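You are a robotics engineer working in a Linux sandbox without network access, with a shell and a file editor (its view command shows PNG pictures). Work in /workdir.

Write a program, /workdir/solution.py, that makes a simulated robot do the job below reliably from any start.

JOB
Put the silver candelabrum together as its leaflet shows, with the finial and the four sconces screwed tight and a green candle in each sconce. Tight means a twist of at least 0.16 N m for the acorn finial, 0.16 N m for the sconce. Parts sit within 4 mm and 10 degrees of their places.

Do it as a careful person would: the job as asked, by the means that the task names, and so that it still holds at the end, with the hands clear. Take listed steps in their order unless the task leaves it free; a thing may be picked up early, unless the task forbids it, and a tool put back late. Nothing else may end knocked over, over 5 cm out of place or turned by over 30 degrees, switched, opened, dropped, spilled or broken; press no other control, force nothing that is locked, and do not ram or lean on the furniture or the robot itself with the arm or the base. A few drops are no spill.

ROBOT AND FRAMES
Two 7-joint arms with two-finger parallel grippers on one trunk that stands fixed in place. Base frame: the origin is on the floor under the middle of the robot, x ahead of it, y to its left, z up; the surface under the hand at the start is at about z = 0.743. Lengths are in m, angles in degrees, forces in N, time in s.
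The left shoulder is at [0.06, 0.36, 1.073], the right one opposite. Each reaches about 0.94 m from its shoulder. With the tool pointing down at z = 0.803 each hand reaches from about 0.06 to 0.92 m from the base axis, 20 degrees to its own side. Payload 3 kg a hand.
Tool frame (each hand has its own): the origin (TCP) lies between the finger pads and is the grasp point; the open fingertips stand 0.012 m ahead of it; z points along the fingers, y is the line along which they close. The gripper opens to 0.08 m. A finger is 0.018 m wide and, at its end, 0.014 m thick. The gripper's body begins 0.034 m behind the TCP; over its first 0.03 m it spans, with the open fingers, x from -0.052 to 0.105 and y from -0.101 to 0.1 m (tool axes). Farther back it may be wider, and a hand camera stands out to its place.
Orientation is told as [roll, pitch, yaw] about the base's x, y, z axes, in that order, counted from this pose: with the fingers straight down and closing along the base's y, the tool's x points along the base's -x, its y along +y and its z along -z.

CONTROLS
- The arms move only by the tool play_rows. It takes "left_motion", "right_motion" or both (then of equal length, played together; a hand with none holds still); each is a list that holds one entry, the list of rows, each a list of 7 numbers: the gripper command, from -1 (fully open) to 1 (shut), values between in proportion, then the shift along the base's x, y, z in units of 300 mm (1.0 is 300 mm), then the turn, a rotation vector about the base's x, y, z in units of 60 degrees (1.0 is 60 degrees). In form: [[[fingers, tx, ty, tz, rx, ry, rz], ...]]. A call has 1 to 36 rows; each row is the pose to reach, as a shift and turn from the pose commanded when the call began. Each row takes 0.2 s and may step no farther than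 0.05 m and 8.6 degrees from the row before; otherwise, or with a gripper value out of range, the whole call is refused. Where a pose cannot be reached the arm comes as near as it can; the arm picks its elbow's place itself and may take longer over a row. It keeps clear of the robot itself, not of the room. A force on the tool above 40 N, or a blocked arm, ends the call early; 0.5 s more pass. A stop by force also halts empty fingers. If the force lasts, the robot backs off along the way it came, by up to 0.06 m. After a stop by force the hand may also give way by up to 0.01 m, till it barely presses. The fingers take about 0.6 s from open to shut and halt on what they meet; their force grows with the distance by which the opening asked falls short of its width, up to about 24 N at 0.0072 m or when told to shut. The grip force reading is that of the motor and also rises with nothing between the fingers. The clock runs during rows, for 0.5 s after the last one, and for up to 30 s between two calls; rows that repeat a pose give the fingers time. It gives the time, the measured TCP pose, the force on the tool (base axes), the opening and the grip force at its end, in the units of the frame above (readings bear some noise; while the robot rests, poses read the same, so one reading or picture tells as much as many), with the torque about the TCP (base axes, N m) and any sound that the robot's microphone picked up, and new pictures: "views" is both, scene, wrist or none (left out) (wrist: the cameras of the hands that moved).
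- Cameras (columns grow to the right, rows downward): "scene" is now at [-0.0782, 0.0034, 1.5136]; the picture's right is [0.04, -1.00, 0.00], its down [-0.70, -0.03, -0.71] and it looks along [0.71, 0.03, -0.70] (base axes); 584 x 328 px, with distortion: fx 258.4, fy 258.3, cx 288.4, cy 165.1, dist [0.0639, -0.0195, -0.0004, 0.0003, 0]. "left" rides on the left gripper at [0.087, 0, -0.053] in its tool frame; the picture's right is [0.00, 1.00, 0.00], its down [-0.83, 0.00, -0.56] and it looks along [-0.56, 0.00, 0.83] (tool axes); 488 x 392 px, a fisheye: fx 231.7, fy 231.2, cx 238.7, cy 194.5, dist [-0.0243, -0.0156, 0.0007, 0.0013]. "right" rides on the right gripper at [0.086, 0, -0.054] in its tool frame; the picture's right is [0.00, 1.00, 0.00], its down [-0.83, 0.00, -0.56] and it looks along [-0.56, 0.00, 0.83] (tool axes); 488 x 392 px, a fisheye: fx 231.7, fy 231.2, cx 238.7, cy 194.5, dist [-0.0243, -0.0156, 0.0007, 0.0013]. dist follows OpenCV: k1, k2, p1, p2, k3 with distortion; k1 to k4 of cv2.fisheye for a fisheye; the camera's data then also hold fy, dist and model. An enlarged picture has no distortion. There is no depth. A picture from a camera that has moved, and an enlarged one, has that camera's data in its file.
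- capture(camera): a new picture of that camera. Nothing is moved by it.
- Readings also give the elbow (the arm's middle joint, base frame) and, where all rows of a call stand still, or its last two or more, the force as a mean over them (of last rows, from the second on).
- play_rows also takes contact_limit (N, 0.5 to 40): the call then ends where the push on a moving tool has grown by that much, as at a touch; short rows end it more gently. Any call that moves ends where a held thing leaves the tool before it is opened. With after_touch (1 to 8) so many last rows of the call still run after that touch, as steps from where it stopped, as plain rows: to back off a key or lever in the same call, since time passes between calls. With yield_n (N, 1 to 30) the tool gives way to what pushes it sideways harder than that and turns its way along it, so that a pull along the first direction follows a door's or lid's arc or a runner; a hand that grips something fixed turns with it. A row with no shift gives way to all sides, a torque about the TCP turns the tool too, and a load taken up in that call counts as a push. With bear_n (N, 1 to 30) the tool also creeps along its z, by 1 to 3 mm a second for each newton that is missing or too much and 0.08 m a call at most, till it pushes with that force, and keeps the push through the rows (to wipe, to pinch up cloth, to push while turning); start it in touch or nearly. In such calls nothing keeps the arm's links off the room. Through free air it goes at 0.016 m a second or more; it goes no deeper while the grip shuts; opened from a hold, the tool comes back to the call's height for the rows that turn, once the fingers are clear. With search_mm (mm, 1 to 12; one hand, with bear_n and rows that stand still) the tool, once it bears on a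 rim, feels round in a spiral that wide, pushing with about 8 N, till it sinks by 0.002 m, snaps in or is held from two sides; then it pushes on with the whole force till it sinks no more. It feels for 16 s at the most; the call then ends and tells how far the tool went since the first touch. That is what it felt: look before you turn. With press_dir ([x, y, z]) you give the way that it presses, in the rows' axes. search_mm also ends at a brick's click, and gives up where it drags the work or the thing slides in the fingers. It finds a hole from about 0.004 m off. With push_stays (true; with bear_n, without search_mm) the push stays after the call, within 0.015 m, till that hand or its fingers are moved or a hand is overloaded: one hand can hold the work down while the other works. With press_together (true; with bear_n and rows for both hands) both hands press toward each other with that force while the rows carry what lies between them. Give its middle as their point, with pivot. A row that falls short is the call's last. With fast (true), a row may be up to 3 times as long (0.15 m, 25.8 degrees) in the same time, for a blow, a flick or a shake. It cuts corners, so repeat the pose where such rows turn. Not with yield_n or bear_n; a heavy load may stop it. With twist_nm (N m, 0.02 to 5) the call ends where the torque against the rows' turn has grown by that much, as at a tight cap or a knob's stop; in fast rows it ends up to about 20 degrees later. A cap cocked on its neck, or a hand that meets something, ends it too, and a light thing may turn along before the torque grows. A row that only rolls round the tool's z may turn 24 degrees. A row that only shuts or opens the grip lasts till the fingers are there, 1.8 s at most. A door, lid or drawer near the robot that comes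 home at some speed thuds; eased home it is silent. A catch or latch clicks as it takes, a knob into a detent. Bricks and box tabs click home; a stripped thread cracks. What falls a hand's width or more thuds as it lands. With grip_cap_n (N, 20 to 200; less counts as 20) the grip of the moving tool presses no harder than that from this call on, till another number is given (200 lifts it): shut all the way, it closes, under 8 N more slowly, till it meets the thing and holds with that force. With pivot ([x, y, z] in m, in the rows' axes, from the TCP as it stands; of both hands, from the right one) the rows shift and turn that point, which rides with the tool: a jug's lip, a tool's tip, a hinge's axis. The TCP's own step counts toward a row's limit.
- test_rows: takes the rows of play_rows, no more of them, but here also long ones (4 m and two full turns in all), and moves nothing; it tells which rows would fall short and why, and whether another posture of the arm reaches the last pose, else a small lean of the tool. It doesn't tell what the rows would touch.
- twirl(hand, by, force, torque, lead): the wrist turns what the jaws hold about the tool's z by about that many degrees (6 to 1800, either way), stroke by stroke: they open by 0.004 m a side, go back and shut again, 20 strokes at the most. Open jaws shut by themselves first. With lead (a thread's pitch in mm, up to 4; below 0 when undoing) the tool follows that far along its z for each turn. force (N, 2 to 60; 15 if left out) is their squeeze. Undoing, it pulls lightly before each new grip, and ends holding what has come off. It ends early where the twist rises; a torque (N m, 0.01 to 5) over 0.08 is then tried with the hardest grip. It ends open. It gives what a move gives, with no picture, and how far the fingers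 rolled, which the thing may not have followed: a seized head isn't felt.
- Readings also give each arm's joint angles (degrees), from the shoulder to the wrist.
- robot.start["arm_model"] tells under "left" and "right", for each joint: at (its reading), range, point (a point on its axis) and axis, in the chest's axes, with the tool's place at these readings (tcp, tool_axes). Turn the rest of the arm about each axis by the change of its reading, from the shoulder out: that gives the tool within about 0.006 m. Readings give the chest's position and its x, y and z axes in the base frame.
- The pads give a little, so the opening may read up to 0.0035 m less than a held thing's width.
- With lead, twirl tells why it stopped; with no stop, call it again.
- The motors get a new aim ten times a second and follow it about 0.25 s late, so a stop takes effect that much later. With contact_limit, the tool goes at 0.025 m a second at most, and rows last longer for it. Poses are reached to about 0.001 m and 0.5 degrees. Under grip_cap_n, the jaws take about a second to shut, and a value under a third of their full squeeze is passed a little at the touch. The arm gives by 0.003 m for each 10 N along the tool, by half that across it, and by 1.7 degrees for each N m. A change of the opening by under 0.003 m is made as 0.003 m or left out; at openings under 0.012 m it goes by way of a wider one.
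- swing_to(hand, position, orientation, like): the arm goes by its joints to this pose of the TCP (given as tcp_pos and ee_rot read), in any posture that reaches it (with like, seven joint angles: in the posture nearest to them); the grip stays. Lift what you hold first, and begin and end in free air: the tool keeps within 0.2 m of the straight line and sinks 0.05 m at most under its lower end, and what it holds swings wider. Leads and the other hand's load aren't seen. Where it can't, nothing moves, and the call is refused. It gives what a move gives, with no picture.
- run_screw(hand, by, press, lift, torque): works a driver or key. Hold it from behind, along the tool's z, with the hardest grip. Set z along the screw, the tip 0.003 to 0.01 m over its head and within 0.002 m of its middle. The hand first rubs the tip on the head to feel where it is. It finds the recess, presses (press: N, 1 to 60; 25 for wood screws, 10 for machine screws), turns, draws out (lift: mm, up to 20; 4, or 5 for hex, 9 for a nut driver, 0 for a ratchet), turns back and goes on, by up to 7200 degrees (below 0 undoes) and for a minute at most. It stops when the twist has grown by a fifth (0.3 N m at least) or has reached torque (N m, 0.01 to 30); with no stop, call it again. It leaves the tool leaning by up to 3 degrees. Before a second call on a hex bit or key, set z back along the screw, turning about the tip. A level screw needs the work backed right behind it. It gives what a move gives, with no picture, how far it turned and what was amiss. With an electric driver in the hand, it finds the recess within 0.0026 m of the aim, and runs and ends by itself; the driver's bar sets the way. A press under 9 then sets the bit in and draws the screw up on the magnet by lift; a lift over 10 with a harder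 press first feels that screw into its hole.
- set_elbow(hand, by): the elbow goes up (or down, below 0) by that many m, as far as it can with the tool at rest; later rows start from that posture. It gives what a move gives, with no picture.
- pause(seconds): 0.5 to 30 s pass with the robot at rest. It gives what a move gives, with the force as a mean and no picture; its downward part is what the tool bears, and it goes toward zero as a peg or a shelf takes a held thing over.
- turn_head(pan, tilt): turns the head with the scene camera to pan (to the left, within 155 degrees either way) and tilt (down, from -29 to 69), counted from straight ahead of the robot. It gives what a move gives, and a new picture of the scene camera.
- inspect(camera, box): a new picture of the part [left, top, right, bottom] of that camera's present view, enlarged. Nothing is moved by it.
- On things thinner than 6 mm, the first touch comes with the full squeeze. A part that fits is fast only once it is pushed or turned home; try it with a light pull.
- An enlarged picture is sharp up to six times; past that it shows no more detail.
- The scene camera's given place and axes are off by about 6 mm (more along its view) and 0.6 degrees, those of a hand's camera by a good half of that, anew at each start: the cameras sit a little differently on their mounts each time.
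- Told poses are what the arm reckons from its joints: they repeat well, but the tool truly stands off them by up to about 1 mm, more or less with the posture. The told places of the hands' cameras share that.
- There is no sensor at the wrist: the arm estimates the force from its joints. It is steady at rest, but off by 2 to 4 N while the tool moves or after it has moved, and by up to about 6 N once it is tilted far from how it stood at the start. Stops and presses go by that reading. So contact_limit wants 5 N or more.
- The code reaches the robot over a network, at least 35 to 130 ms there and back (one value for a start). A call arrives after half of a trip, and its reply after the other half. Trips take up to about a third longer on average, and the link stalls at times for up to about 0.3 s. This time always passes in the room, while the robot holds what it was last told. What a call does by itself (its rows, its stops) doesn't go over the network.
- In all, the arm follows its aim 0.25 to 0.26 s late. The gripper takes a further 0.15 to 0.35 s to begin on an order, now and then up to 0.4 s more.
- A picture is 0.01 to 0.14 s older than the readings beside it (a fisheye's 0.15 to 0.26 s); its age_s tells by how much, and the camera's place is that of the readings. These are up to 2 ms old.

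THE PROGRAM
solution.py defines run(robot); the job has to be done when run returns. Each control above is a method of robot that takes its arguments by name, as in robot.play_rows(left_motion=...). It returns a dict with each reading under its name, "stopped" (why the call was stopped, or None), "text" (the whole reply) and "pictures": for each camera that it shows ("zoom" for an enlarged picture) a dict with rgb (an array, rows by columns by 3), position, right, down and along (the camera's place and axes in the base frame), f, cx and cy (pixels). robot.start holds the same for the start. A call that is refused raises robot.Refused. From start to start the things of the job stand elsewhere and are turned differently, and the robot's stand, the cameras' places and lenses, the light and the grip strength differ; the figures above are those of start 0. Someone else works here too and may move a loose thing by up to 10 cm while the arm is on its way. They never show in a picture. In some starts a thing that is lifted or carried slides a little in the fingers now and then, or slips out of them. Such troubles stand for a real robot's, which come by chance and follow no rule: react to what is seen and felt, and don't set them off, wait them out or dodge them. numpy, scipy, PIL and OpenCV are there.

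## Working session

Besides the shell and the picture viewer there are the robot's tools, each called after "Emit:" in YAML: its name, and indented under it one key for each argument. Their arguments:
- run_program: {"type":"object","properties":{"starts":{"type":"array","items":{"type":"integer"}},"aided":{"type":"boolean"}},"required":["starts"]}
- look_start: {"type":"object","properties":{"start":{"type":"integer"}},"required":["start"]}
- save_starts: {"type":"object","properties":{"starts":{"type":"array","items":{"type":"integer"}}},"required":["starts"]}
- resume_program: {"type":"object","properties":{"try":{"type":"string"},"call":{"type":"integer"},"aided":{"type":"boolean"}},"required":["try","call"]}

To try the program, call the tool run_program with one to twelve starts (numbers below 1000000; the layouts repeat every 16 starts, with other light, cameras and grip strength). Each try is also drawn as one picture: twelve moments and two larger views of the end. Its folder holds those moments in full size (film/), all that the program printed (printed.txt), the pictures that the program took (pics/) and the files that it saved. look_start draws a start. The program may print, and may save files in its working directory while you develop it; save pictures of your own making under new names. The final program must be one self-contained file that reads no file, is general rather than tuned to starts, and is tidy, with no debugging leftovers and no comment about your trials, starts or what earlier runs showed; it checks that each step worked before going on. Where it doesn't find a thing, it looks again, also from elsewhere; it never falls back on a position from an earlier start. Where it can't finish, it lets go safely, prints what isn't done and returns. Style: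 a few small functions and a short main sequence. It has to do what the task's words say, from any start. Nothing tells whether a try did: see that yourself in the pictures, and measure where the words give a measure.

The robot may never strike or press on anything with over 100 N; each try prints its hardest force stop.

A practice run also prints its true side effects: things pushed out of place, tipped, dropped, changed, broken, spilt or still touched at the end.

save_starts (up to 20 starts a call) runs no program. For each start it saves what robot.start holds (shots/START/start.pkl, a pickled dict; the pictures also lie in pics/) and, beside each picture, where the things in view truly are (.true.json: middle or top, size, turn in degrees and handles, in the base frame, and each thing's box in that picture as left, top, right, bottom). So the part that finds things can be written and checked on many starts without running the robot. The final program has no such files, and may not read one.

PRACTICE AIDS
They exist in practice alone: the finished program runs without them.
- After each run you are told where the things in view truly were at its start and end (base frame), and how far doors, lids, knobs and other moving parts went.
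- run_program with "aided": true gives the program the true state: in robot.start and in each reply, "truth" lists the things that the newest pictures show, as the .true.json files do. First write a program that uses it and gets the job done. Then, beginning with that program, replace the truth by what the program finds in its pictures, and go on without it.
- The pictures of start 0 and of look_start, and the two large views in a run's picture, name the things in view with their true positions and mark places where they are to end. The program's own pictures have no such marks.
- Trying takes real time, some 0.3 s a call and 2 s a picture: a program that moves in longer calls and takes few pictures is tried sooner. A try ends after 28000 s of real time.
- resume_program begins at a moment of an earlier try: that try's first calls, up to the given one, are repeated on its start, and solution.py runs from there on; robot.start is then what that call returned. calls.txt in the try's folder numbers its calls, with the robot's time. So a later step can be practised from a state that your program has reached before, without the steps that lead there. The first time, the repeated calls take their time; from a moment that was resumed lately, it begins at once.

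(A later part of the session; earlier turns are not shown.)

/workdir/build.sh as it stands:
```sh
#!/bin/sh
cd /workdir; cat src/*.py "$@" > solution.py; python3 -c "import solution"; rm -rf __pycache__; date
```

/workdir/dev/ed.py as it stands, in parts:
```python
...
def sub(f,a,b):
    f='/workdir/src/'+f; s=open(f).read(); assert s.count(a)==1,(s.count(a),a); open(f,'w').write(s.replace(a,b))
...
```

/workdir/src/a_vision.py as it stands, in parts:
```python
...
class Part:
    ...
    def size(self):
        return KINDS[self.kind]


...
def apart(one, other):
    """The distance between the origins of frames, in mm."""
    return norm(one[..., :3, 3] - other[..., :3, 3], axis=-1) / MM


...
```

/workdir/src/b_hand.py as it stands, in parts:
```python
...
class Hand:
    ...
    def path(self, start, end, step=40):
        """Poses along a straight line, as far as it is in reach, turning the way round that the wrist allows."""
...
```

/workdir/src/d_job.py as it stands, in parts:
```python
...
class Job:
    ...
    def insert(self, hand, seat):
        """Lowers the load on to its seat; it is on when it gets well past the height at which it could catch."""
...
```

```bash
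cd /workdir && cat src/b_hand.py src/c_table.py
```

```text
# ---------------------------------------------------------------- the hands

DOWN = np.diag([-1.0, 1, -1, 1])
PLAY = 16
REACH = 0.716


def block(xs, ys, zs):
    """Points that fill a box."""
    sides = [np.linspace(low, high, int((high - low) / 14) + 2) for low, high in (xs, ys, zs)]
    return np.stack(np.meshgrid(*sides), -1).reshape(-1, 3)


FINGER = np.vstack([block((-9, 9), (0, 15), (-6, 12)), block((-10, 10), (4, 27), (-30, -14))])
PALM = np.vstack([block((-26, 26), (-103, 103), (-60, -35)), block((-52, -26), (-15, 15), (-85, -43)),
                  block((72, 105), (-15, 15), (-54, -41))])


def tool_pose(place, yaw, tilt=0):
    """Fingers down and turned by yaw; tilt leans the hand so that its camera rises."""
    return pose(place, np.multiply.outer(yaw, UP)) @ pose(turn=np.multiply.outer(tilt, [0, 1, 0])) @ DOWN


class Hand:
    def __init__(self, robot, side):
        self.robot, self.side = robot, side
        self.sign = 1 if side == 'left' else -1
        self.shoulder = np.add(robot.start['chest position'], [0.06, 0.36 * self.sign, 0])
        self.rest = tool_pose(self.shoulder + [0.36, 0.08 * self.sign, 0.03], 0)
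        self.lens = self.read(robot.start)['pictures'][side]
        self.mount = inv(self.tool) @ Picture(self.lens).told
        self.fix, self.calibrated = np.eye(4), False
        self.opening, self.load, self.hold, self.gripped = 80.0, None, None, 0

    def read(self, reply):
        self.tcp = np.array(reply[self.side + '_tcp_pos'])
        turn = Rotation.from_euler('xyz', reply[self.side + '_ee_rot'], degrees=True)
        self.tool = pose(self.tcp, turn.as_rotvec(degrees=True)) @ DOWN
        self.width = reply[self.side + '_grip_width'] / MM
        self.torque, self.joints = reply[self.side + '_moment'][2], reply[self.side + '_joint angles']
        self.stopped = reply.get('stopped') or ''
        return reply

    def wrists(self, tools):
        """Where the wrist joint stands for these tool poses."""
        way = carry(inv(tools), self.shoulder[None]) * [1, 1, 0]
        return carry(tools, 0.088 * way / norm(way, axis=2, keepdims=True) - 0.207 * UP)[:, 0]

    def roll(self, tools):
        """How far these tool poses are turned from the middle of the last joint's range."""
        return wrap(yaw_of(tools) - bearing(tools[..., :3, 3] - self.shoulder) + 45 * self.sign)

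    def strain(self, tools):
        """How awkward these tool poses are for the arm; infinite where they are out of reach."""
        way = self.wrists(tools) - self.shoulder
        reach = norm(way, axis=1)
        ahead, lean, up = (pose(turn=-np.outer(bearing(way), UP)) @ tools)[:, :3, 2].T
        forearm = np.arcsin(-way[:, 2] / reach) + np.arccos(np.minimum((reach ** 2 + 0.0476) / (0.7856 * reach), 1))
        bend = np.degrees(np.arctan2(-up, ahead) - forearm) - 12
        roll = abs(self.roll(tools)) + 40 * abs(lean)
        strain = 3 * abs(lean) + np.maximum(roll - 135, 0) / 30 + np.maximum(-bend, 0) / 15 + 60 * np.maximum(reach - 0.7, 0)
        return np.where((reach > 0.25) & (reach < REACH) & (roll < 152) & (bend > -27) & (abs(lean) < 0.45), strain, np.inf)

    def path(self, start, end, step=40):
        """Poses along a straight line, as far as it is in reach, turning the way round that the wrist allows."""
        ends = np.array([start, end])
        yaws = self.roll(ends) + bearing(ends[:, :3, 3] - self.shoulder) - 45 * self.sign
        ends = np.column_stack([ends[:, :3, 3], yaws, turn_of(pose(turn=-np.outer(yaws, UP)) @ ends @ DOWN)])
        change = ends[1] - ends[0]
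        way = np.linspace(*ends, int(max(norm(change[:3]) / (step * MM), norm(change[3:]) / 8)) + 2)
        tools = pose(way[:, :3], np.outer(way[:, 3], UP)) @ pose(turn=way[:, 4:]) @ DOWN
        arms = self.wrists(tools) - self.shoulder
        return pose(arms * [1, 1, 0] * np.minimum(REACH / norm(arms, axis=1, keepdims=True) - 1, 0)) @ tools

    def play(self, tools, **options):
        shifts, turns = (tools[:, :3, 3] - self.tcp) / 0.3, turn_of(tools @ inv(self.tool)) / 60
        rows = [[1 - self.opening / 40, *shift, *turn] for shift, turn in zip(shifts.tolist(), turns.tolist())]
        self.read(self.robot.play_rows(**{self.side + '_motion': [rows]}, **options))
        if self.load and (abs(self.width - self.gripped) > 2.5 or 'left the tool' in self.stopped):
            raise Mishap(f'the {self.load.kind} has slipped')
        return self.stopped

    def move(self, target, step=40, **options):
        """Goes to a pose by steps of so many mm, and tells whether it got there."""
        most = 34 if options else 20
        for _ in range(6):
            way = self.path(self.tool, target, step)[1:]
            if len(way) <= most:
                self.play(np.vstack([way, way[-1:], way[-1:]]), **options)
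                break
            if self.play(way[:most], **options):
                break
        return apart(self.tool, target) < 3 and norm(turn_of(inv(target) @ self.tool)) < 2

    def above(self, target):
        """How many mm higher than a pose the tool is."""
        return (self.tcp[2] - target[2, 3]) / MM

    def lower(self, target, step=5):
        """Lines up over a pose and sinks to it slowly, stopping at a touch."""
        self.move(raised(target, self.above(target)))
        return self.move(target, step, contact_limit=9)

    def bear(self, force, **options):
        self.play(np.array([self.tool] * 8), bear_n=force, press_dir=[0, 0, -1], **options)

    def settle(self, target):
        """Sinks to a pose, or until the load bears on something."""
        if not self.lower(target, 2):
            self.bear(4)

    def twist(self, angle, **options):
        """Turns the tool clockwise about the vertical, and tells how far it got."""
        before = self.roll(self.tool)
        angles = np.linspace(0, angle, int(abs(angle) / 18) + 2)[1:]
        self.play(pose(self.tcp, -np.outer(angles, UP)) @ pose(-self.tcp) @ self.tool, fast=True, **options)
        return before - self.roll(self.tool)

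    def unwind(self):
        """Raises the elbow again when it has drifted to one side."""
        if abs(self.joints[2]) > 30 and abs(self.joints[1]) > 12:
            self.read(self.robot.set_elbow(hand=self.side, by=0.2))

    def close(self, part):
        self.opening, self.gripped = 0.0, part.size.width
        self.play(self.tool[None])
        if abs(self.width - self.gripped) > 2.5:
            self.open(part)
            raise Mishap(f'the fingers missed the {part.kind}')

    def open(self, part):
        self.opening, self.load = part.size.width + PLAY, None
        self.play(self.tool[None])

    def look(self, point, radius):
        """An enlarged picture of what lies within so many mm of a point."""
        seen = carry(inv(self.tool @ self.mount @ self.fix), point[None])[0]
        angle = np.arctan2(norm(seen[:2]), seen[2])
        angle *= np.polyval([*self.lens['dist'][::-1], 1], angle ** 2)
        middle = [self.lens['cx'], self.lens['cy']] + self.lens['f'] * angle * seen[:2] / norm(seen[:2])
        half = np.clip(self.lens['f'] * np.arctan2(radius * MM, norm(seen)), 36, 132)
        middle = np.clip(middle, half, np.array(self.lens['rgb'].shape[1::-1]) - half)
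        reply = self.robot.inspect(camera=self.side, box=np.r_[middle - half, middle + half].tolist())
        return Picture(reply['pictures']['zoom'], self.fix)

    def view(self, name, frame, margin):
        """A picture of a whole outline."""
        points = EDGES[name]
        radius = (norm(points[:, :3] - points[:, :3].mean(0), axis=1) + points[:, 3]).max() / MM
        return self.look(middle_of(name, frame), radius + margin)

    def aimed(self, tools, point, slant=0):
        """Tool poses shifted sideways, so that the camera looks down on a point at a slant."""
        way = point - (tools @ self.mount @ self.fix)[..., :3, 3]
        back = np.cross(tools[..., :3, 1], UP) * np.tan(np.radians(slant)) * way[..., 2:]
        return pose((way + back) * [1, 1, 0]) @ tools

    def stretch(self, frame):
        """How far a place is from the middle of the arm's reach."""
        return abs(norm((frame[:3, 3] - self.shoulder)[:2]) - 0.55)


# ---------------------------------------------------------------- the table and what stands on it

CELL = 3
RACK = 5
ANY_TILT = [0, 10, 20, 28, 35, 40, 45, 50]
RIGHTING_TILT = -26
FITTING_TILTS = {'candle': [0, 8, 16], 'foot': [0, 10, 20, 28]}


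def cylinders(kind, frames, end=1):
    """The upright cylinders that bound a part: the middles of their tops (end 0: their bottoms), and their radii."""
    x, y, radii, top = np.array(KINDS[kind].bulk, float).T
    if lies(frames) and kind in LYING:
        return carry(frames, np.outer([0.1, 0.5, 0.9], top * MM * UP)) + (2 * end - 1) * radii * MM * UP, np.repeat(radii, 3)
    return carry(frames, np.column_stack([x, y, end * top]) * MM), radii


def room_around(part, points):
    """How far (mm) points of the table lie from a part's footprint."""
    tops, radii = cylinders(part.kind, part.frame)
    return (norm(points[..., None, :2] - tops[:, :2], axis=-1) / MM - radii).min(-1)


class Table:
    def __init__(self, heading):
        self.axes = pose(turn=heading * UP)
        x, y = np.mgrid[400:1100:CELL, -920:560:CELL] * MM
        self.grid = carry(self.axes, np.dstack([x, y, 0 * x]))
        self.level = 0.74
        self.bare, self.heights = np.ones(x.shape, bool), np.zeros(x.shape)
        self.parts = []
        self.dice, self.whim = np.random.default_rng(0), 0

    def at(self, chart, points):
        cells = ((points - self.grid[0, 0]) @ self.axes[:3, :2]) / (CELL * MM)
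        return ndimage.map_coordinates(chart, np.moveaxis(cells, -1, 0), order=0)

    def inland(self, points):
        """How far (mm) points lie inside the bare wood."""
        return self.at(CELL * ndimage.distance_transform_edt(np.pad(self.bare, 1))[1:-1, 1:-1], points)

    def loose(self, kind):
        return [part for part in self.parts if part.kind == kind and not part.fitted]

    def chart(self, pictures):
        """Maps by colour where the wood is bare, and how high the leaflets and other foreign things stand."""
        colours = np.array([picture.sample(cv2.GaussianBlur(picture.logs, (0, 0), 1.5), self.grid + self.level * UP)
                            for picture in pictures]) @ np.array([[1, -1, 0], [-1, 2, -1], [0, 1, 0]]).T
        red, yellow, bright = np.moveaxis(colours - np.nanmedian(colours, axis=(0, 1, 2)), 3, 0)
        wood = ((abs(red) < 0.12) & (abs(yellow) < 0.08) & (bright < 0.55)).any(0)
        pale = ((bright > 0.45) & (red < -0.06) & (yellow < 0.1)).any(0)
        patches, _ = ndimage.label(ndimage.binary_opening(pale & ~wood))
        long = [i + 1 for i, box in enumerate(ndimage.find_objects(patches)) if (box[1].stop - box[1].start) * CELL > 150]
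        paper = np.maximum.accumulate(np.isin(patches, long))
        silver = ndimage.binary_fill_holes(wood) & ndimage.binary_dilation(pale, iterations=3)
        wax = ndimage.binary_dilation(np.fmin.reduce(yellow) > 0.8, iterations=2)
        self.bare = ndimage.binary_opening(ndimage.median_filter(wood | silver | wax, 5) & ~paper, iterations=3)
        self.heights = np.where(paper, 2.75 * CELL * paper.cumsum(0), 22 * ~self.bare)

    def search(self, pictures, kind, count, lying=False, near=None):
        """The likeliest poses of so many parts of a kind beside the known parts, with their ratings."""
        name, step, racked = 'lying ' * lying + kind, 1 + lying, kind == 'candle' and not lying
        places = self.grid[::step, ::step][ndimage.binary_dilation(self.bare, iterations=15)[::step, ::step]] + self.level * UP
        for part in self.parts:
            places = places[room_around(part, places) > 7]
        frames = pose(places if near is None else places[norm(places - near[:3, 3], axis=1) < 0.14])
        if lying:
            frames = (frames[:, None] @ pose(turn=np.outer(range(0, 360, 24), UP)) @ toppled(kind)).reshape(-1, 4, 4)
        doubts = 0.25 * np.maximum(1 - self.inland(middle_of(name, frames)) / 10, 0) * (not racked)
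        views = [(picture, picture.slopes(name, 1.2 * step)) for picture in pictures]
        scores = np.concatenate([rate(views, name.replace('branch', 'hub'), some) for some in np.array_split(frames, 100)])
        found = []
        for _ in range(count + 4):
            best = (scores - doubts).argmax()
            scores[apart(frames, frames[best]) < 22] = -1
            frame = frames[best]
            if racked:
                frame = fit(pictures, name, frame, 6, 8)[0]
                frame[2, 3] = self.level + RACK * MM * (frame[2, 3] > self.level + MM)
            frame, score = fit(pictures, name, frame, 4 * step, turn=45 if kind == 'branch' else 20 * lying)
            found.append((frame, score - doubts[best]))
        return sorted(found, key=lambda hit: -hit[1])[:count]

    def find_parts(self, pictures):
        """Adds the missing parts: first those that plainly stand there, then the best guesses, standing or lying."""
        def missing(kind):
            return KINDS[kind].count - sum(part.kind == kind for part in self.parts)

        order = ('foot', 'pan', 'sconce', 'branch', 'stem', 'candle', 'finial')
        for kind in filter(missing, order):
            sure = {'foot': 0.4, 'candle': 0.65}.get(kind, 0.55)
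            self.parts += [Part(kind, frame) for frame, score in self.search(pictures, kind, missing(kind)) if score > sure]
        for kind in order:
            for _ in range(missing(kind)):
                hits = [self.search(pictures, kind, 1, lying)[0] for lying in {False, kind in LYING}]
                frame, score = max(hits, key=lambda hit: hit[1])
                if score < 0.4:
                    break
                self.parts.append(Part(kind, frame))

    def gaps(self, hand, tools, opening, parts):
        """The clearance (mm) of a hand and its load in each pose from the foreign things, and from each of some parts."""
        finger = FINGER + [0, opening / 2, 0]
        points = carry(tools, np.vstack([PALM, finger, finger * [1, -1, 1]]) * MM)
        wrists = hand.wrists(tools)
        across = np.cross(tools[:, :3, 2], wrists - tools[:, :3, 3])
        forearms = wrists + 0.12 * (hand.shoulder + 0.1 * UP - wrists)
        joints = np.stack([wrists, wrists + 0.85 * across, forearms, tools[:, :3, 3] - 0.14 * tools[:, :3, 2]], 1)
        sizes = np.r_[np.zeros(points.shape[1]), 60, 55, 55, 48]
        points = np.hstack([points, joints - sizes[-4:, None] * MM * UP])
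        if hand.load:
            bottoms, radii = cylinders(hand.load.kind, tools @ hand.hold, 0)
            points, sizes = np.hstack([points, bottoms]), np.r_[sizes, radii]
        heights = self.at(ndimage.grey_dilation(self.heights, 3), points)
        gaps = [np.where(heights > 0, (points[..., 2] - self.level) / MM - heights + 5, np.inf).min(1)]
        for part in parts:
            tops, radii = cylinders(part.kind, part.frame)
            way = (points[:, :, None] - tops) / MM
            gaps.append(np.maximum(np.hypot(way[..., 0], way[..., 1]) - radii - sizes[:, None], way[..., 2]).min((1, 2)))
        return np.array(gaps)

    def choose(self, hand, tools, part):
        """The best of some poses for a hand at a part: its cost, the pose, and the loose parts in its way."""
        costs = np.maximum(hand.strain(tools), hand.strain(raised(tools, HOVER))) + 2 * np.arccos(np.clip(-tools[:, 2, 2], -1, 1))
        tools, costs = tools[np.isfinite(costs)], costs[np.isfinite(costs)]
        if not len(tools):
            return np.inf, None, []
        others = [other for other in self.parts if other is not part and apart(other.frame, tools[0]) < 400]
        gaps = self.gaps(hand, tools, part.size.width + PLAY, others)
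        tolls = np.array([np.inf] + [np.inf if other.fitted else 100 for other in others])
        costs += 20 / np.clip(gaps.min(0), 4, 25) + np.where(gaps < 4, tolls[:, None], 0).sum(0)
        costs += abs(wrap(yaw_of(tools) - bearing(tools[:, :3, 3] - hand.shoulder))) / 300
        best = (costs + self.whim * self.dice.random(len(costs))).argmin()
        return costs[best], tools[best], [other for other, gap in zip(others, gaps[1:, best]) if gap < 4]

    def grip(self, hand, part, final, frame=None):
        """The best way to take a part where it is or might be; a final grip serves to fit it, or to right it if it lies."""
        frame = part.frame if frame is None else frame
        yaws, tilts = turns(part.kind), FITTING_TILTS.get(part.kind, [0]) if final else ANY_TILT
        if lies(frame):
            yaws, tilts = ([180], [RIGHTING_TILT]) if final else ([0, 180], [-24, -12] + ANY_TILT)
        yaws, tilts = np.reshape(np.meshgrid(yaw_of(frame) + yaws, tilts), (2, -1))
        tools = tool_pose(carry(frame, part.size.grip * MM * UP[None]), yaws, tilts)
        lowest = 1.5 + 12 * np.cos(np.radians(tilts)) + 9 * abs(np.sin(np.radians(tilts)))
        tools[:, 2, 3] = np.maximum(tools[:, 2, 3], self.level + lowest * MM)
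        tools[tilts > 40, :2, 3] -= 5 * MM * tools[tilts > 40, :2, 2]
        return self.choose(hand, tools, part)

    def spots(self, part, attitude):
        """Poses for a part on bare wood, with the room (mm) that each leaves around it."""
        places, yaws = self.dice.choice(self.grid[self.bare], 40000), self.dice.uniform(0, 360, 40000)
        frames = pose(places + self.level * UP, np.outer(yaws, UP)) @ attitude
        return frames, self.room(part, frames)

    def room(self, part, frames):
        tops, radii = cylinders(part.kind, frames)
        low, high = (2.5, 0.7) if part.kind == 'foot' else (1.3, 1)
        rooms = [high * (room_around(other, tops) - radii - 70 * other.fitted) for other in self.parts if other is not part]
        return np.min([low * (self.inland(tops) - radii), *rooms], axis=(0, 2))


def turns(kind):
    """The turns about its axis at which a part can be gripped or set on."""
    return np.arange(0, 360, 90 if kind == 'branch' else 7.5)
```

```bash
cd /workdir && cat src/d_job.py; cat dev/hooks.py; cat dev/ed.py; cat dev/sum.py
```

```text
# ---------------------------------------------------------------- the job

HOVER = 85
STROKE = 135
STATIONS = [(-0.5, -10), (-0.22, 0), (0.0, 8), (0.17, 24)]
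SIGHTINGS = [(-125, 0, 0, 270), (-110, 0, 40, 170), (-60, 0, 0, 170), (-45, 35, 35, 170),
             (40, 0, 0, 270), (60, 0, 40, 170), (115, 0, 0, 170), (130, 25, 25, 170)]


class Job:
    def __init__(self, robot):
        self.robot = robot
        self.hands = self.left, self.right = Hand(robot, 'left'), Hand(robot, 'right')
        self.table = Table(robot.start['head pan, tilt'][0])
        self.foot = self.newest = None
        self.surveys = self.tries = self.thread = 0

    def travel(self, hand, target):
        """Takes a hand up, across at a safe height, and down to a pose."""
        offset = target @ inv(hand.tool)
        if norm((target - hand.tool)[:2, 3]) < 8 * MM and norm(turn_of(offset)) < 8 and target[2, 3] < hand.tcp[2]:
            return hand.lower(target)
        others = [part for part in self.table.parts if part is not hand.load]
        for level in self.table.level + np.arange(50 if hand.load else 170, 420, 15) * MM:
            ends = [raised(end, max(level - end[2, 3], 0) / MM) for end in (hand.tool, target)]
            if self.table.gaps(hand, hand.path(*ends, 20), hand.opening, others).min() > (28 if hand.load else 18):
                break
        for end in ends:
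            if not np.allclose(end, hand.tool, atol=MM):
                hand.move(end, 25 if hand.load else 40)
                require(not hand.stopped, f'the {hand.side} hand was stopped on its way')
            if not hand.load:
                hand.unwind()
        return ends[1][2, 3] < target[2, 3] + MM or hand.lower(target)

    def give_way(self, hand):
        """Takes the other hand out of this one's way."""
        other = self.left if hand is self.right else self.right
        if apart(other.tool, other.rest) > 10:
            self.travel(other, other.rest)

    def sight(self, hand, views, name, guess, across, up=0, turn=0):
        """The pose of an outline near a guess, from the first of some tool poses that shows it; None if none does."""
        for view in views:
            self.travel(hand, view)
            frame, score = fit([hand.view(name, guess, across + 8)], name, guess, across, up if hand.calibrated else 10, turn)
            if score > 0.4:
                return frame
        return None

    def calibrate(self, hand, pan):
        """Finds how a hand's camera sits on its mount by looking at a pan from all round; gives the table's level."""
        middle = middle_of('pan', pan)
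        depth = middle[2] - pan[2, 3]
        pictures, points = [], []
        for yaw, tilt, slant, above in SIGHTINGS:
            tool = tool_pose([0, 0, self.table.level + above * MM], bearing(middle - hand.shoulder) - 45 * hand.sign + yaw, tilt)
            self.travel(hand, hand.aimed(tool, middle, slant - tilt))
            pictures.append(hand.view('pan', pan, 25))
            pan, score = fit(pictures[-1:], 'pan', pan, 22, 22)
            require(score > 0.4, 'the pan is not seen where it is expected')
            points.append(middle_of('pan', pan))
        fix, middle, misfit = solve_mount(pictures, np.array(points))
        require(misfit < 1.2, f'the views of the {hand.side} camera disagree')
        hand.fix, hand.calibrated = fix, True
        return middle[2] - depth

    def overview(self):
        """Pictures of the whole table, each time from somewhat different places."""
        self.give_way(self.right)
        shift = [0, -1, 1][self.surveys % 3]
        self.surveys += 1
        pictures = []
        for side, yaw in STATIONS:
            tool = self.table.axes @ tool_pose([0.6 - 0.3 * max(side, 0) - 0.02 * shift, side - 0.04 * abs(shift), 1.1], yaw + 12 * shift)
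            self.travel(self.right, tool)
            if self.right.opening < 80:
                self.right.opening = 80
                self.right.play(self.right.tool[None])
            pictures.append(self.right.look(carry(tool, np.array([[-0.03, 0, 0.36]]))[0], 230))
        return pictures

    def survey(self):
        """Finds all the parts that are not yet fitted, and follows the foot if it has been moved."""
        table, pictures = self.table, self.overview()
        fitted, table.parts = [part for part in table.parts if part.fitted], []
        if not self.right.calibrated:
            pans = [frame for picture in pictures[1:3] for frame, score in table.search([picture], 'pan', 3) if score > 0.4]
            require(pans, 'no pan is seen')
            table.level = self.calibrate(self.right, min(pans, key=self.right.stretch))
            for picture in pictures:
                picture.camera = picture.told @ self.right.fix
        table.chart(pictures)
        if fitted:
            (frame, score), = table.search(pictures, 'foot', 1, near=self.foot.frame)
            table.parts = fitted
            frames = pose((frame if score > 0.3 else self.foot.frame)[:3, 3], turn_of(self.foot.frame) + np.outer(range(-45, 45), UP))
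            scores = [rate([(picture, picture.slopes(part.kind, 2)) for picture in pictures], part.kind, frames @ inv(self.foot.frame) @ part.frame)
                      for part in fitted]
            self.follow(frames[np.sum(scores, 0).argmax()])
            for part, picture in product(fitted, pictures):
                picture.blot(part)
        table.find_parts(pictures)

    def follow(self, frame):
        """Notes that the foot, and all that is on it, now stands at a frame."""
        change = frame @ inv(self.foot.frame)
        for part in self.table.parts:
            if part.fitted:
                part.frame = change @ part.frame

    def approach(self, part, hands, final, clearing):
        """Brings the best of some hands over a part, moving others out of its way; gives the hand and its grip."""
        for _ in range(8):
            (cost, tool, blockers), hand = min(((self.table.grip(hand, part, final), hand) for hand in hands),
                                               key=lambda way: way[0][0] + 0.4 * (way[1] is self.left))
            require(cost < (np.inf if clearing else 100), f'there is no way to grip the {part.kind}')
            if blockers:
                self.set_aside(self.pick(blockers[0], self.hands, False, False), shun=hand.wrists(tool[None])[0])
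                continue
            self.give_way(hand)
            hand.opening = part.size.width + PLAY
            name, hover, before = 'lying ' * lies(part.frame) + part.kind, raised(tool, HOVER), part.frame
            views = [hover, hand.aimed(hover, middle_of(name, before))][::-1 if lies(before) else 1]
            seen = self.sight(hand, views, name, before, 12, turn=180 if lies(before) else 15 * (name == 'branch'))
            require(seen is not None, f'the {part.kind} is not seen where it is expected')
            if hand.calibrated:
                part.frame = seen
            if apart(before, part.frame) < 5 and norm(turn_of(inv(before) @ seen)) < 12:
                return hand, part.frame @ inv(before) @ tool
        raise Mishap(f'the {part.kind} does not stay in its place')

    def pick(self, part, hands, final, clearing=True):
        hand, tool = self.approach(part, hands, final, clearing)
        require(self.travel(hand, raised(tool, 6)) and hand.lower(tool, 2), f'the hand met something over the {part.kind}')
        hand.close(part)
        hand.load, hand.hold = part, inv(hand.tool) @ part.frame
        hand.hold[1, 3] = 0
        hand.move(raised(hand.tool, 25), 8)
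        return hand

    def find_spot(self, hand, attitude, shun, for_work):
        """Where to set the load down: in the open, away from a point, and if possible handy for the right hand."""
        part = hand.load
        frames, room = self.table.spots(part, attitude)
        places, tools = frames[:, :3, 3], frames @ inv(hand.hold)
        reach = norm((places - self.right.shoulder)[:, :2], axis=1)
        merit = np.where(room > 8, np.minimum(room, 150 if for_work else 60), -np.inf) - 0.05 * apart(frames, hand.tool)
        merit -= 1500 * np.maximum(abs(reach - 0.55) - (0.02 if for_work else 0.2), 0)
        merit -= 30 * hand.strain(tools) + 0.3 * abs(hand.roll(tools) - hand.roll(hand.tool))
        if shun is not None:
            merit -= 200 * (norm((places - shun)[:, :2], axis=1) < 0.22)
        elif lies(attitude):
            merit -= 30 * np.minimum(self.right.strain(tool_pose(places, yaw_of(frames) + 180, RIGHTING_TILT)), 9)
        possible = []
        for i in np.argsort(-merit)[:300]:
            if merit[i] > -np.inf and self.table.choose(hand, tools[i:i + 1], part)[0] < 8:
                if self.table.grip(self.right, part, True, frames[i])[0] < 6:
                    return frames[i]
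                possible.append(frames[i])
        require(possible, f'there is no room to set the {part.kind} down')
        return possible[0]

    def set_down(self, hand, frame):
        part = hand.load
        self.travel(hand, raised(frame, 24) @ inv(hand.hold))
        hand.settle(frame @ inv(hand.hold))
        hand.open(part)
        part.frame = frame
        hand.move(raised(hand.tool, HOVER), 20)

    def set_aside(self, hand, shun=None, for_work=False):
        """Puts the load down in a free place, standing or lying as it is held."""
        attitude = toppled(hand.load.kind) if lies(hand.tool @ hand.hold) else pose()
        self.set_down(hand, self.find_spot(hand, attitude, shun, for_work))

    def stand_up(self, hand):
        """Sets a lying load on the rim of its base, so steeply that it tips upright when it is let go."""
        rim, _, lean = LYING[hand.load.kind]
        hand.hold = hand.hold @ pose([rim * MM, 0, 0], [0, -lean, 0]) @ pose([-rim * MM, 0, 0])
        self.set_down(hand, self.find_spot(hand, pose(), None, False))

    def fetch(self, kind):
        """Takes the handiest loose part of a kind in the right hand, after bringing it near and upright if need be."""
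        require(self.table.loose(kind), f'no {kind} is found')
        part = min(self.table.loose(kind), key=lambda part: 20 * lies(part.frame) + min(self.table.grip(hand, part, False)[0] for hand in self.hands))
        for _ in range(5):
            if self.table.grip(self.right, part, True)[0] > 8:
                self.set_aside(self.pick(part, self.hands, False))
            elif lies(part.frame):
                self.stand_up(self.pick(part, [self.right], True))
            else:
                return self.pick(part, [self.right], True)
        raise Mishap(f'the {kind} cannot be brought within reach')

    def place_foot(self):
        """Carries the foot to where the right hand has room to work on it."""
        hand = self.fetch('foot')
        foot = hand.load
        self.set_aside(hand, for_work=True)
        seen = self.sight(hand, [hand.tool, raised(hand.aimed(hand.tool, foot.frame[:3, 3]), 60)], 'foot', foot.frame, 12)
        require(seen is not None, 'the foot does not stand where it was put')
        self.foot, foot.frame, foot.fitted = foot, seen, True

    def find_seat(self, hand, stud):
        """Measures from straight above where the load belongs."""
        kind = KINDS[hand.load.kind]
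        mark = self.foot.frame @ pose(np.array([*stud, kind.mark_level]) * MM)
        seats = mark @ pose((kind.level - kind.mark_level) * MM * UP, np.outer(turns(hand.load.kind), UP))
        top = max(cylinders(part.kind, part.frame)[0][:, 2].max() for part in self.table.parts if part.fitted)
        tools = seats @ inv(hand.hold)
        views = hand.aimed(raised(tools, (top - seats[0, 2, 3]) / MM + 30), mark[:3, 3])
        costs = hand.strain(tools) + hand.strain(views) + abs(hand.roll(tools) + 45) / 200
        best = (costs + self.table.whim * self.table.dice.random(len(costs))).argmin()
        require(costs[best] < np.inf, 'the foot is out of reach')
        seen = self.sight(hand, [views[best], hand.aimed(views[best], mark[:3, 3], 8)], kind.mark, mark, 15, turn=45 * (kind.mark == 'rod'))
        require(seen is not None, f'the {kind.mark} is not seen where it is expected')
        if not any(stud):
            self.follow(seen @ inv(mark) @ self.foot.frame)
        return pose((seen - mark)[:3, 3]) @ seats[best]

    def insert(self, hand, seat):
        """Lowers the load on to its seat; it is on when it gets well past the height at which it could catch."""
        part, tool = hand.load, seat @ inv(hand.hold)
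        goal, slack = raised(tool, 42 * (part.kind == 'stem')), np.clip(part.size.depth - 5, 3, 20)
        hand.lower(raised(tool, part.size.depth + 20))
        hand.settle(goal)
        if hand.above(goal) > slack:
            hand.bear(6, search_mm=4)
        require(hand.above(goal) < slack, f'the {part.kind} does not go on')
        if part.kind == 'stem':
            # The hand leans over for the rest of the way, so that the rod passes its palm.
            hand.settle(tool @ pose(turn=[0, 35, 0]))
        part.frame = seat
        return part

    def seated(self, kind, seat):
        """Looks with the empty hand whether a part of this kind is in a seat; gives its pose or None."""
        hand = self.right
        hover = raised(tool_pose(seat[:3, 3], bearing(seat[:3, 3] - hand.shoulder)), KINDS[kind].grip + HOVER)
        views = [hover, hand.aimed(hover, middle_of(kind, seat))][::-1 if kind == 'stem' else 1]
        return self.sight(hand, views, kind, seat, 4, 2, 8 * (kind == 'branch'))

    def mount(self, kind, stud):
        """Sets a part on its seat, unless one has already slipped into it; a threaded part stays in the fingers."""
        hand = self.right
        seat = self.foot.frame @ pose(np.array([*stud, KINDS[kind].level]) * MM)
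        part = Part(kind, self.seated(kind, seat) if self.tries else None)
        if part.frame is None:
            self.fetch(kind)
            part = self.insert(hand, self.find_seat(hand, stud))
            if kind not in THREAD_TURNS:
                hand.open(part)
                hand.move(raised(hand.tool, HOVER), 20)
                require(self.seated(kind, part.frame) is not None, f'the {kind} is not in its seat')
        else:
            self.table.parts.append(part)
        hand.load, part.fitted = None, True
        self.newest, self.thread = part, 360 * THREAD_TURNS.get(kind, 0) - 20

    def reach_for(self, part):
        """Puts the open fingers around a fitted part."""
        hand, seen = self.right, self.seated(part.kind, part.frame)
        require(seen is not None, f'the {part.kind} is not in its seat')
        hand.opening = part.size.width + PLAY
        tool = raised(tool_pose([*seen[:2, 3], part.frame[2, 3]], yaw_of(hand.tool)), part.size.grip + 1)
        require(self.travel(hand, tool), f'the hand met something over the {part.kind}')

    def tighten(self):
        """Runs the newest part down its thread in long strokes, then turns on in small steps until it resists firmly.

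        The twist is measured by how much the reading falls when the fingers open, which is free of the arm's bias."""
        hand, part, twists = self.right, self.newest, [0, 0]
        if self.tries:
            self.reach_for(part)
        while sorted(twists)[-2] < TIGHT:
            require(self.thread > -300 * (self.tries + 1), f'the {part.kind} does not tighten')
            hand.close(part)
            turned = hand.twist(np.clip(self.thread, 6, hand.roll(hand.tool) + STROKE))
            part.frame, self.thread, strained = raised(part.frame, -turned / 360), self.thread - turned, hand.torque
            hand.open(part)
            twists.append((strained - hand.torque) * (self.thread < 0))
            if hand.roll(hand.tool) < 10 - STROKE:
                hand.twist(hand.roll(hand.tool) - STROKE)
        hand.move(raised(hand.tool, HOVER), 20)

    def empty_hands(self):
        """Sets down what the hands still hold, straight below if there is room, and opens them."""
        for hand in self.hands:
            if hand.opening == 0:
                hand.read(self.robot.pause(seconds=1))
                hand.gripped = hand.width
                if not hand.load or hand.width < 4:
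                    hand.open(hand.load or self.newest)
                    continue
                held = hand.tool @ hand.hold
                below = pose([*held[:2, 3], self.table.level], yaw_of(held) * UP)
                if not lies(held) and self.table.room(hand.load, below[None]) > 2 and self.table.choose(hand, below[None] @ inv(hand.hold), hand.load)[0] < 100:
                    self.set_down(hand, below)
                else:
                    self.set_aside(hand)

    def attempt(self, step, *details):
        """Tries a step until it works, looking the table over before each new try."""
        for self.tries in range(8):
            self.table.whim = 0.3 * self.tries
            try:
                if self.tries or not self.right.calibrated:
                    self.empty_hands()
                    self.survey()
                step(*details)
                return True
            except (Mishap, self.robot.Refused) as mishap:
                print('Setback:', mishap)
        return False

    def fit_part(self, kind, stud):
        return self.attempt(self.mount, kind, stud) and (kind not in THREAD_TURNS or self.attempt(self.tighten))

    def withdraw(self):
        self.empty_hands()
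        for hand in self.hands:
            self.give_way(hand)


def run(robot):
    job = Job(robot)
    steps = [(kind, (0, 0)) for kind in ('stem', 'branch', 'finial')]
    steps += [(kind, stud) for kind in ('pan', 'sconce', 'candle') for stud in STUDS]
    if job.attempt(job.place_foot):
        while steps and job.fit_part(*steps[0]):
            steps.pop(0)
    job.attempt(job.withdraw)
    print('Not fitted: ' + ', '.join(kind for kind, _ in steps) if steps else 'The candelabrum is complete.')


# ================================================================ development hooks
import pickle, time, sys
np.set_printoptions(suppress=True, linewidth=200)
LOG=[]; ST=dict(n=0,t=0,truth=None,pic=0,quiet=0)
def say(*a): print(f"[{ST['n']} {ST['t']:.0f}s]",*a,file=TRACE,flush=True)
class Spy:
    def __init__(s,robot): s.r=robot; s.start=robot.start; s.Refused=robot.Refused
    def __getattr__(s,name):
        f=getattr(s.r,name)
        def call(**k):
            ST['n']+=1; r=f(**k); ST['t']=r.get('time_s',ST['t'])
            if 'time_s' in r and 'left_tcp_pos' in r: 
                ST['last']=r; h=k.get('hand') or ('left' if 'left_motion' in k else 'right')
                print(ST['n'],name[:5],h[0],np.round(r[h+'_tcp_pos'],3),np.round(r[h+'_ee_rot']).astype(int),np.round(r[h+'_joint angles']).astype(int),r[h+'_ft_force'],r[h+'_grip_width'],file=JOINTS,flush=True)
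            if name=='inspect': ST['truth']=r.get('truth'); ST['pic']+=1; r['pictures']['zoom']['no']=ST['pic']
            if name=='twirl': say('  twirl',r.get('fingers rolled'),r['right_moment'],r['right_ft_force'],r['right_tcp_pos'])
            if 'search_mm' in k: say('  SEARCH',[l for l in r['text'].split('\n') if not l.startswith(('left','right','chest','head','time'))])
            if r.get('stopped') and 'torque asked' not in r['stopped']: say('  STOP',name,r['stopped'][-60:],r['left_ft_force'],r['right_ft_force'])
            if r.get('heard'): say('  HEARD',r['heard'])
            return r
        return call
def hook(cls,name):
    def deco(g):
        f=getattr(cls,name); setattr(cls,name,lambda *a,**k:g(f,*a,**k))
    return deco
@hook(Picture,'__init__')
def _(f,s,shot,*a): f(s,shot,*a); s.no=shot.get('no')
def true_error(name,frame):
    kind={'collar':'foot','rod':'foot','hub':'branch'}.get(name,name.split()[-1])
    if kind=='stud': return ''
    T=[t for t in ST['truth'] or [] if t['name'].split()[-1]==kind]
    if not T: return ''
    c=carry(frame,UP[None]*MM*{'foot':70.5,'stem':35,'branch':22,'finial':19,'pan':5,'sconce':19,'candle':50}[kind])[0]
    t=min(T,key=lambda t:norm(t['centre']-c))
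    return f"err {((c-t['centre'])/MM).round(1)} tilt {t['tilt']}"
_fit=fit
def fit(pictures,name,guess,spread,*a,**k):
    frame,score=_fit(pictures,name,guess,spread,*a,**k)
    if not ST['quiet']:
        p=pictures[0]; LOG.append(dict(no=p.no,name=name,guess=guess,frame=frame,score=score,camera=p.camera,told=p.told,f=p.f,centre=p.centre,spread=spread,axes=a,truth=ST['truth'],by=sys._getframe(1).f_code.co_name))
        if LOG[-1]['by']!='calibrate': say(f"  #{p.no} {name} {score:.2f} d {((frame-guess)[:3,3]/MM).round(1)} {norm(turn_of(frame@inv(guess))):.1f}",true_error(name,frame))
    return frame,score
_solve=solve_mount
def solve_mount(*a):
    r=_solve(*a); say('  mount',(r[0][:3,3]/MM).round(1),turn_of(r[0]).round(2),r[1].round(4),round(r[2],2)); return r
@hook(Table,'search')
def _(f,*a,**k):
    ST['quiet']=1
    try: return f(*a,**k)
    finally: ST['quiet']=0
@hook(Table,'chart')
def _(f,s,P):
    f(s,P); LOG.append(dict(name='chart',pics=[dict(no=p.no,camera=p.camera,told=p.told,f=p.f,centre=p.centre) for p in P],level=s.level,bare=s.bare,heights=s.heights,axes=s.axes,parts=[(p.kind,p.frame) for p in s.parts]))
@hook(Job,'survey')
def _(f,s):
    f(s); z=[t['foot_top_z'][0] for t in s.robot.start.get('truth',[]) if 'foot' in t['name']]
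    say('SURVEY',round(s.table.level,4),z,len(s.table.parts),' '.join(f"{'L'*lies(p.frame)}{p.kind[:2]}{p.frame[:2,3].round(3)}" for p in s.table.parts if not p.fitted))
@hook(Job,'approach')
def _(f,s,part,*a):
    h,t=f(s,part,*a); say(f"PICK {h.side} {part.kind} {t[:3,3].round(3)} y{wrap(yaw_of(t)-bearing(t[:3,3]-h.shoulder)):.0f} t{np.degrees(np.arccos(min(1,-t[2,2]))):.0f}"); return h,t
@hook(Job,'find_spot')
def _(f,*a): r=f(*a); say('SPOT',r[:3,3].round(3)); return r
@hook(Job,'insert')
def _(f,s,hand,seat):
    try: return f(s,hand,seat)
    finally: say('INSERT',hand.load.kind,(((hand.tool@hand.hold)-seat)[:3,3]/MM).round(1),ST['last']['right_ft_force'],'w',round(hand.width,1))
@hook(Hand,'move')
def _(f,s,target,*a,**k):
    r=f(s,target,*a,**k)
    if not r: say('  SHORT',s.side,target[:3,3].round(3),((s.tool-target)[:3,3]/MM).round(1),turn_of(inv(target)@s.tool).round(1),ST['last'][s.side+'_joint angles'])
    return r
@hook(Mishap,'__init__')
def _(f,s,*a): f(s,*a); say('MISHAP',*a)
_run=run
def run(robot):
    global TRACE,JOINTS
    JOINTS=open('joints.txt','w')
    TRACE=open('trace.txt','w')
    try: _run(Spy(robot))
    finally: pickle.dump(LOG,open('log.pkl','wb'))
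def held(s,tag):
    name={'branch':'hub'}.get(s.load.kind,s.load.kind); g=s.tool@s.hold; p=s.view(name,g,14)
    LOG.append(dict(no=p.no,name=name,guess=g,frame=g,score=0,camera=p.camera,told=p.told,f=p.f,centre=p.centre,tool=s.tool,truth=ST['truth'],by=tag))
    say(f"  #{p.no} {tag} {name}",true_error(name,g),'w',round(s.width,1))
@hook(Hand,'twist')
def _(f,s,a,**k): r=f(s,a,**k); ST['turned']=r; return r
@hook(Hand,'open')
def _(f,s,p):
    t,w=s.torque,s.width; f(s,p)
    if ST.pop('turned',0)>0: ST['tw'].append(f"{t-s.torque:.2f}/{w:.1f}")
@hook(Job,'tighten')
def _(f,s):
    h=s.right; k=s.newest.kind; ST['tw']=[]; p=h.tcp
    try: f(s)
    finally: say('TIGHT',k,round(s.thread),((h.tcp-p)/MM).round(1),' '.join(ST['tw']))
@hook(Hand,'play')
def _(f,s,tools,**k):
    b=s.tool
    try: return f(s,tools,**k)
    finally: LOG.append(dict(name='play',n=ST['n'],side=s.side,before=b,target=tools[-1],got=s.tool,k=k,stop=s.stopped))
import re
def sub(f,a,b):
    f='/workdir/src/'+f; s=open(f).read(); assert s.count(a)==1,(s.count(a),a); open(f,'w').write(s.replace(a,b))
def method(f,name,new):
    """replace a def (method or function) by new text"""
    f='/workdir/src/'+f; s=open(f).read()
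    m=re.search(r'^( *)def '+name+r'\(.*\n(?:(?:\1 .*)?\n)*',s,re.M); assert m,name
    body=m.group(0); tail=body[len(body.rstrip('\n')):]
    open(f,'w').write(s[:m.start()]+(new.strip('\n')+tail if new else '')+s[m.end():])
import sys,re,collections
for run in sys.argv[1:]:
    run=run.replace('runs/',''); print('==',run); S=collections.defaultdict(list); T=[]; P=[]
    for l in open(f'runs/{run}/trace.txt'):
        m=re.match(r'\[.*?\] +#(\d+) ([a-z ]+) ([-\d.]+) d',l)
        if m: S[m[2]].append((float(m[3]),int(m[1])))
        elif 'TIGHT' in l: w=l.split(); T.append(w[4]+':'+','.join(x.split('/')[0] for x in w[-3:]))
        elif 'PICK' in l: w=l.split(); P.append(w[3][0].upper()+w[4][:2]+(w[-1][1:] if w[-1]!='t0' else ''))
        elif re.search('MISHAP|HEARD|SEARCH',l): print(l.strip()[:200])
    print(' ',' '.join(P)); print('  tight',' '.join(T))
    print('  low',' '.join(f"{k}:"+','.join(f'{s}#{n}' for s,n in sorted(v) if s<.55) for k,v in S.items() if min(v)[0]<.55))
```

```bash
cd /workdir && cat > tmp/p.py <<'EOF'
import sys; sys.path.insert(0,'dev')
from ed import *
sub('d_job.py',"np.clip(part.size.depth - 5, 3, 20)","np.clip(part.size.depth - 2.5, 3, 20)")
sub('c_table.py',"""            found.append((frame, score - doubts[best]))
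""","""            if all(apart(frame, other) > 15 for other, _ in found):
                found.append((frame, score - doubts[best]))
""")
EOF
python3 tmp/p.py && ./build.sh dev/hooks.py
```

```text
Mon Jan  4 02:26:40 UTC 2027
```

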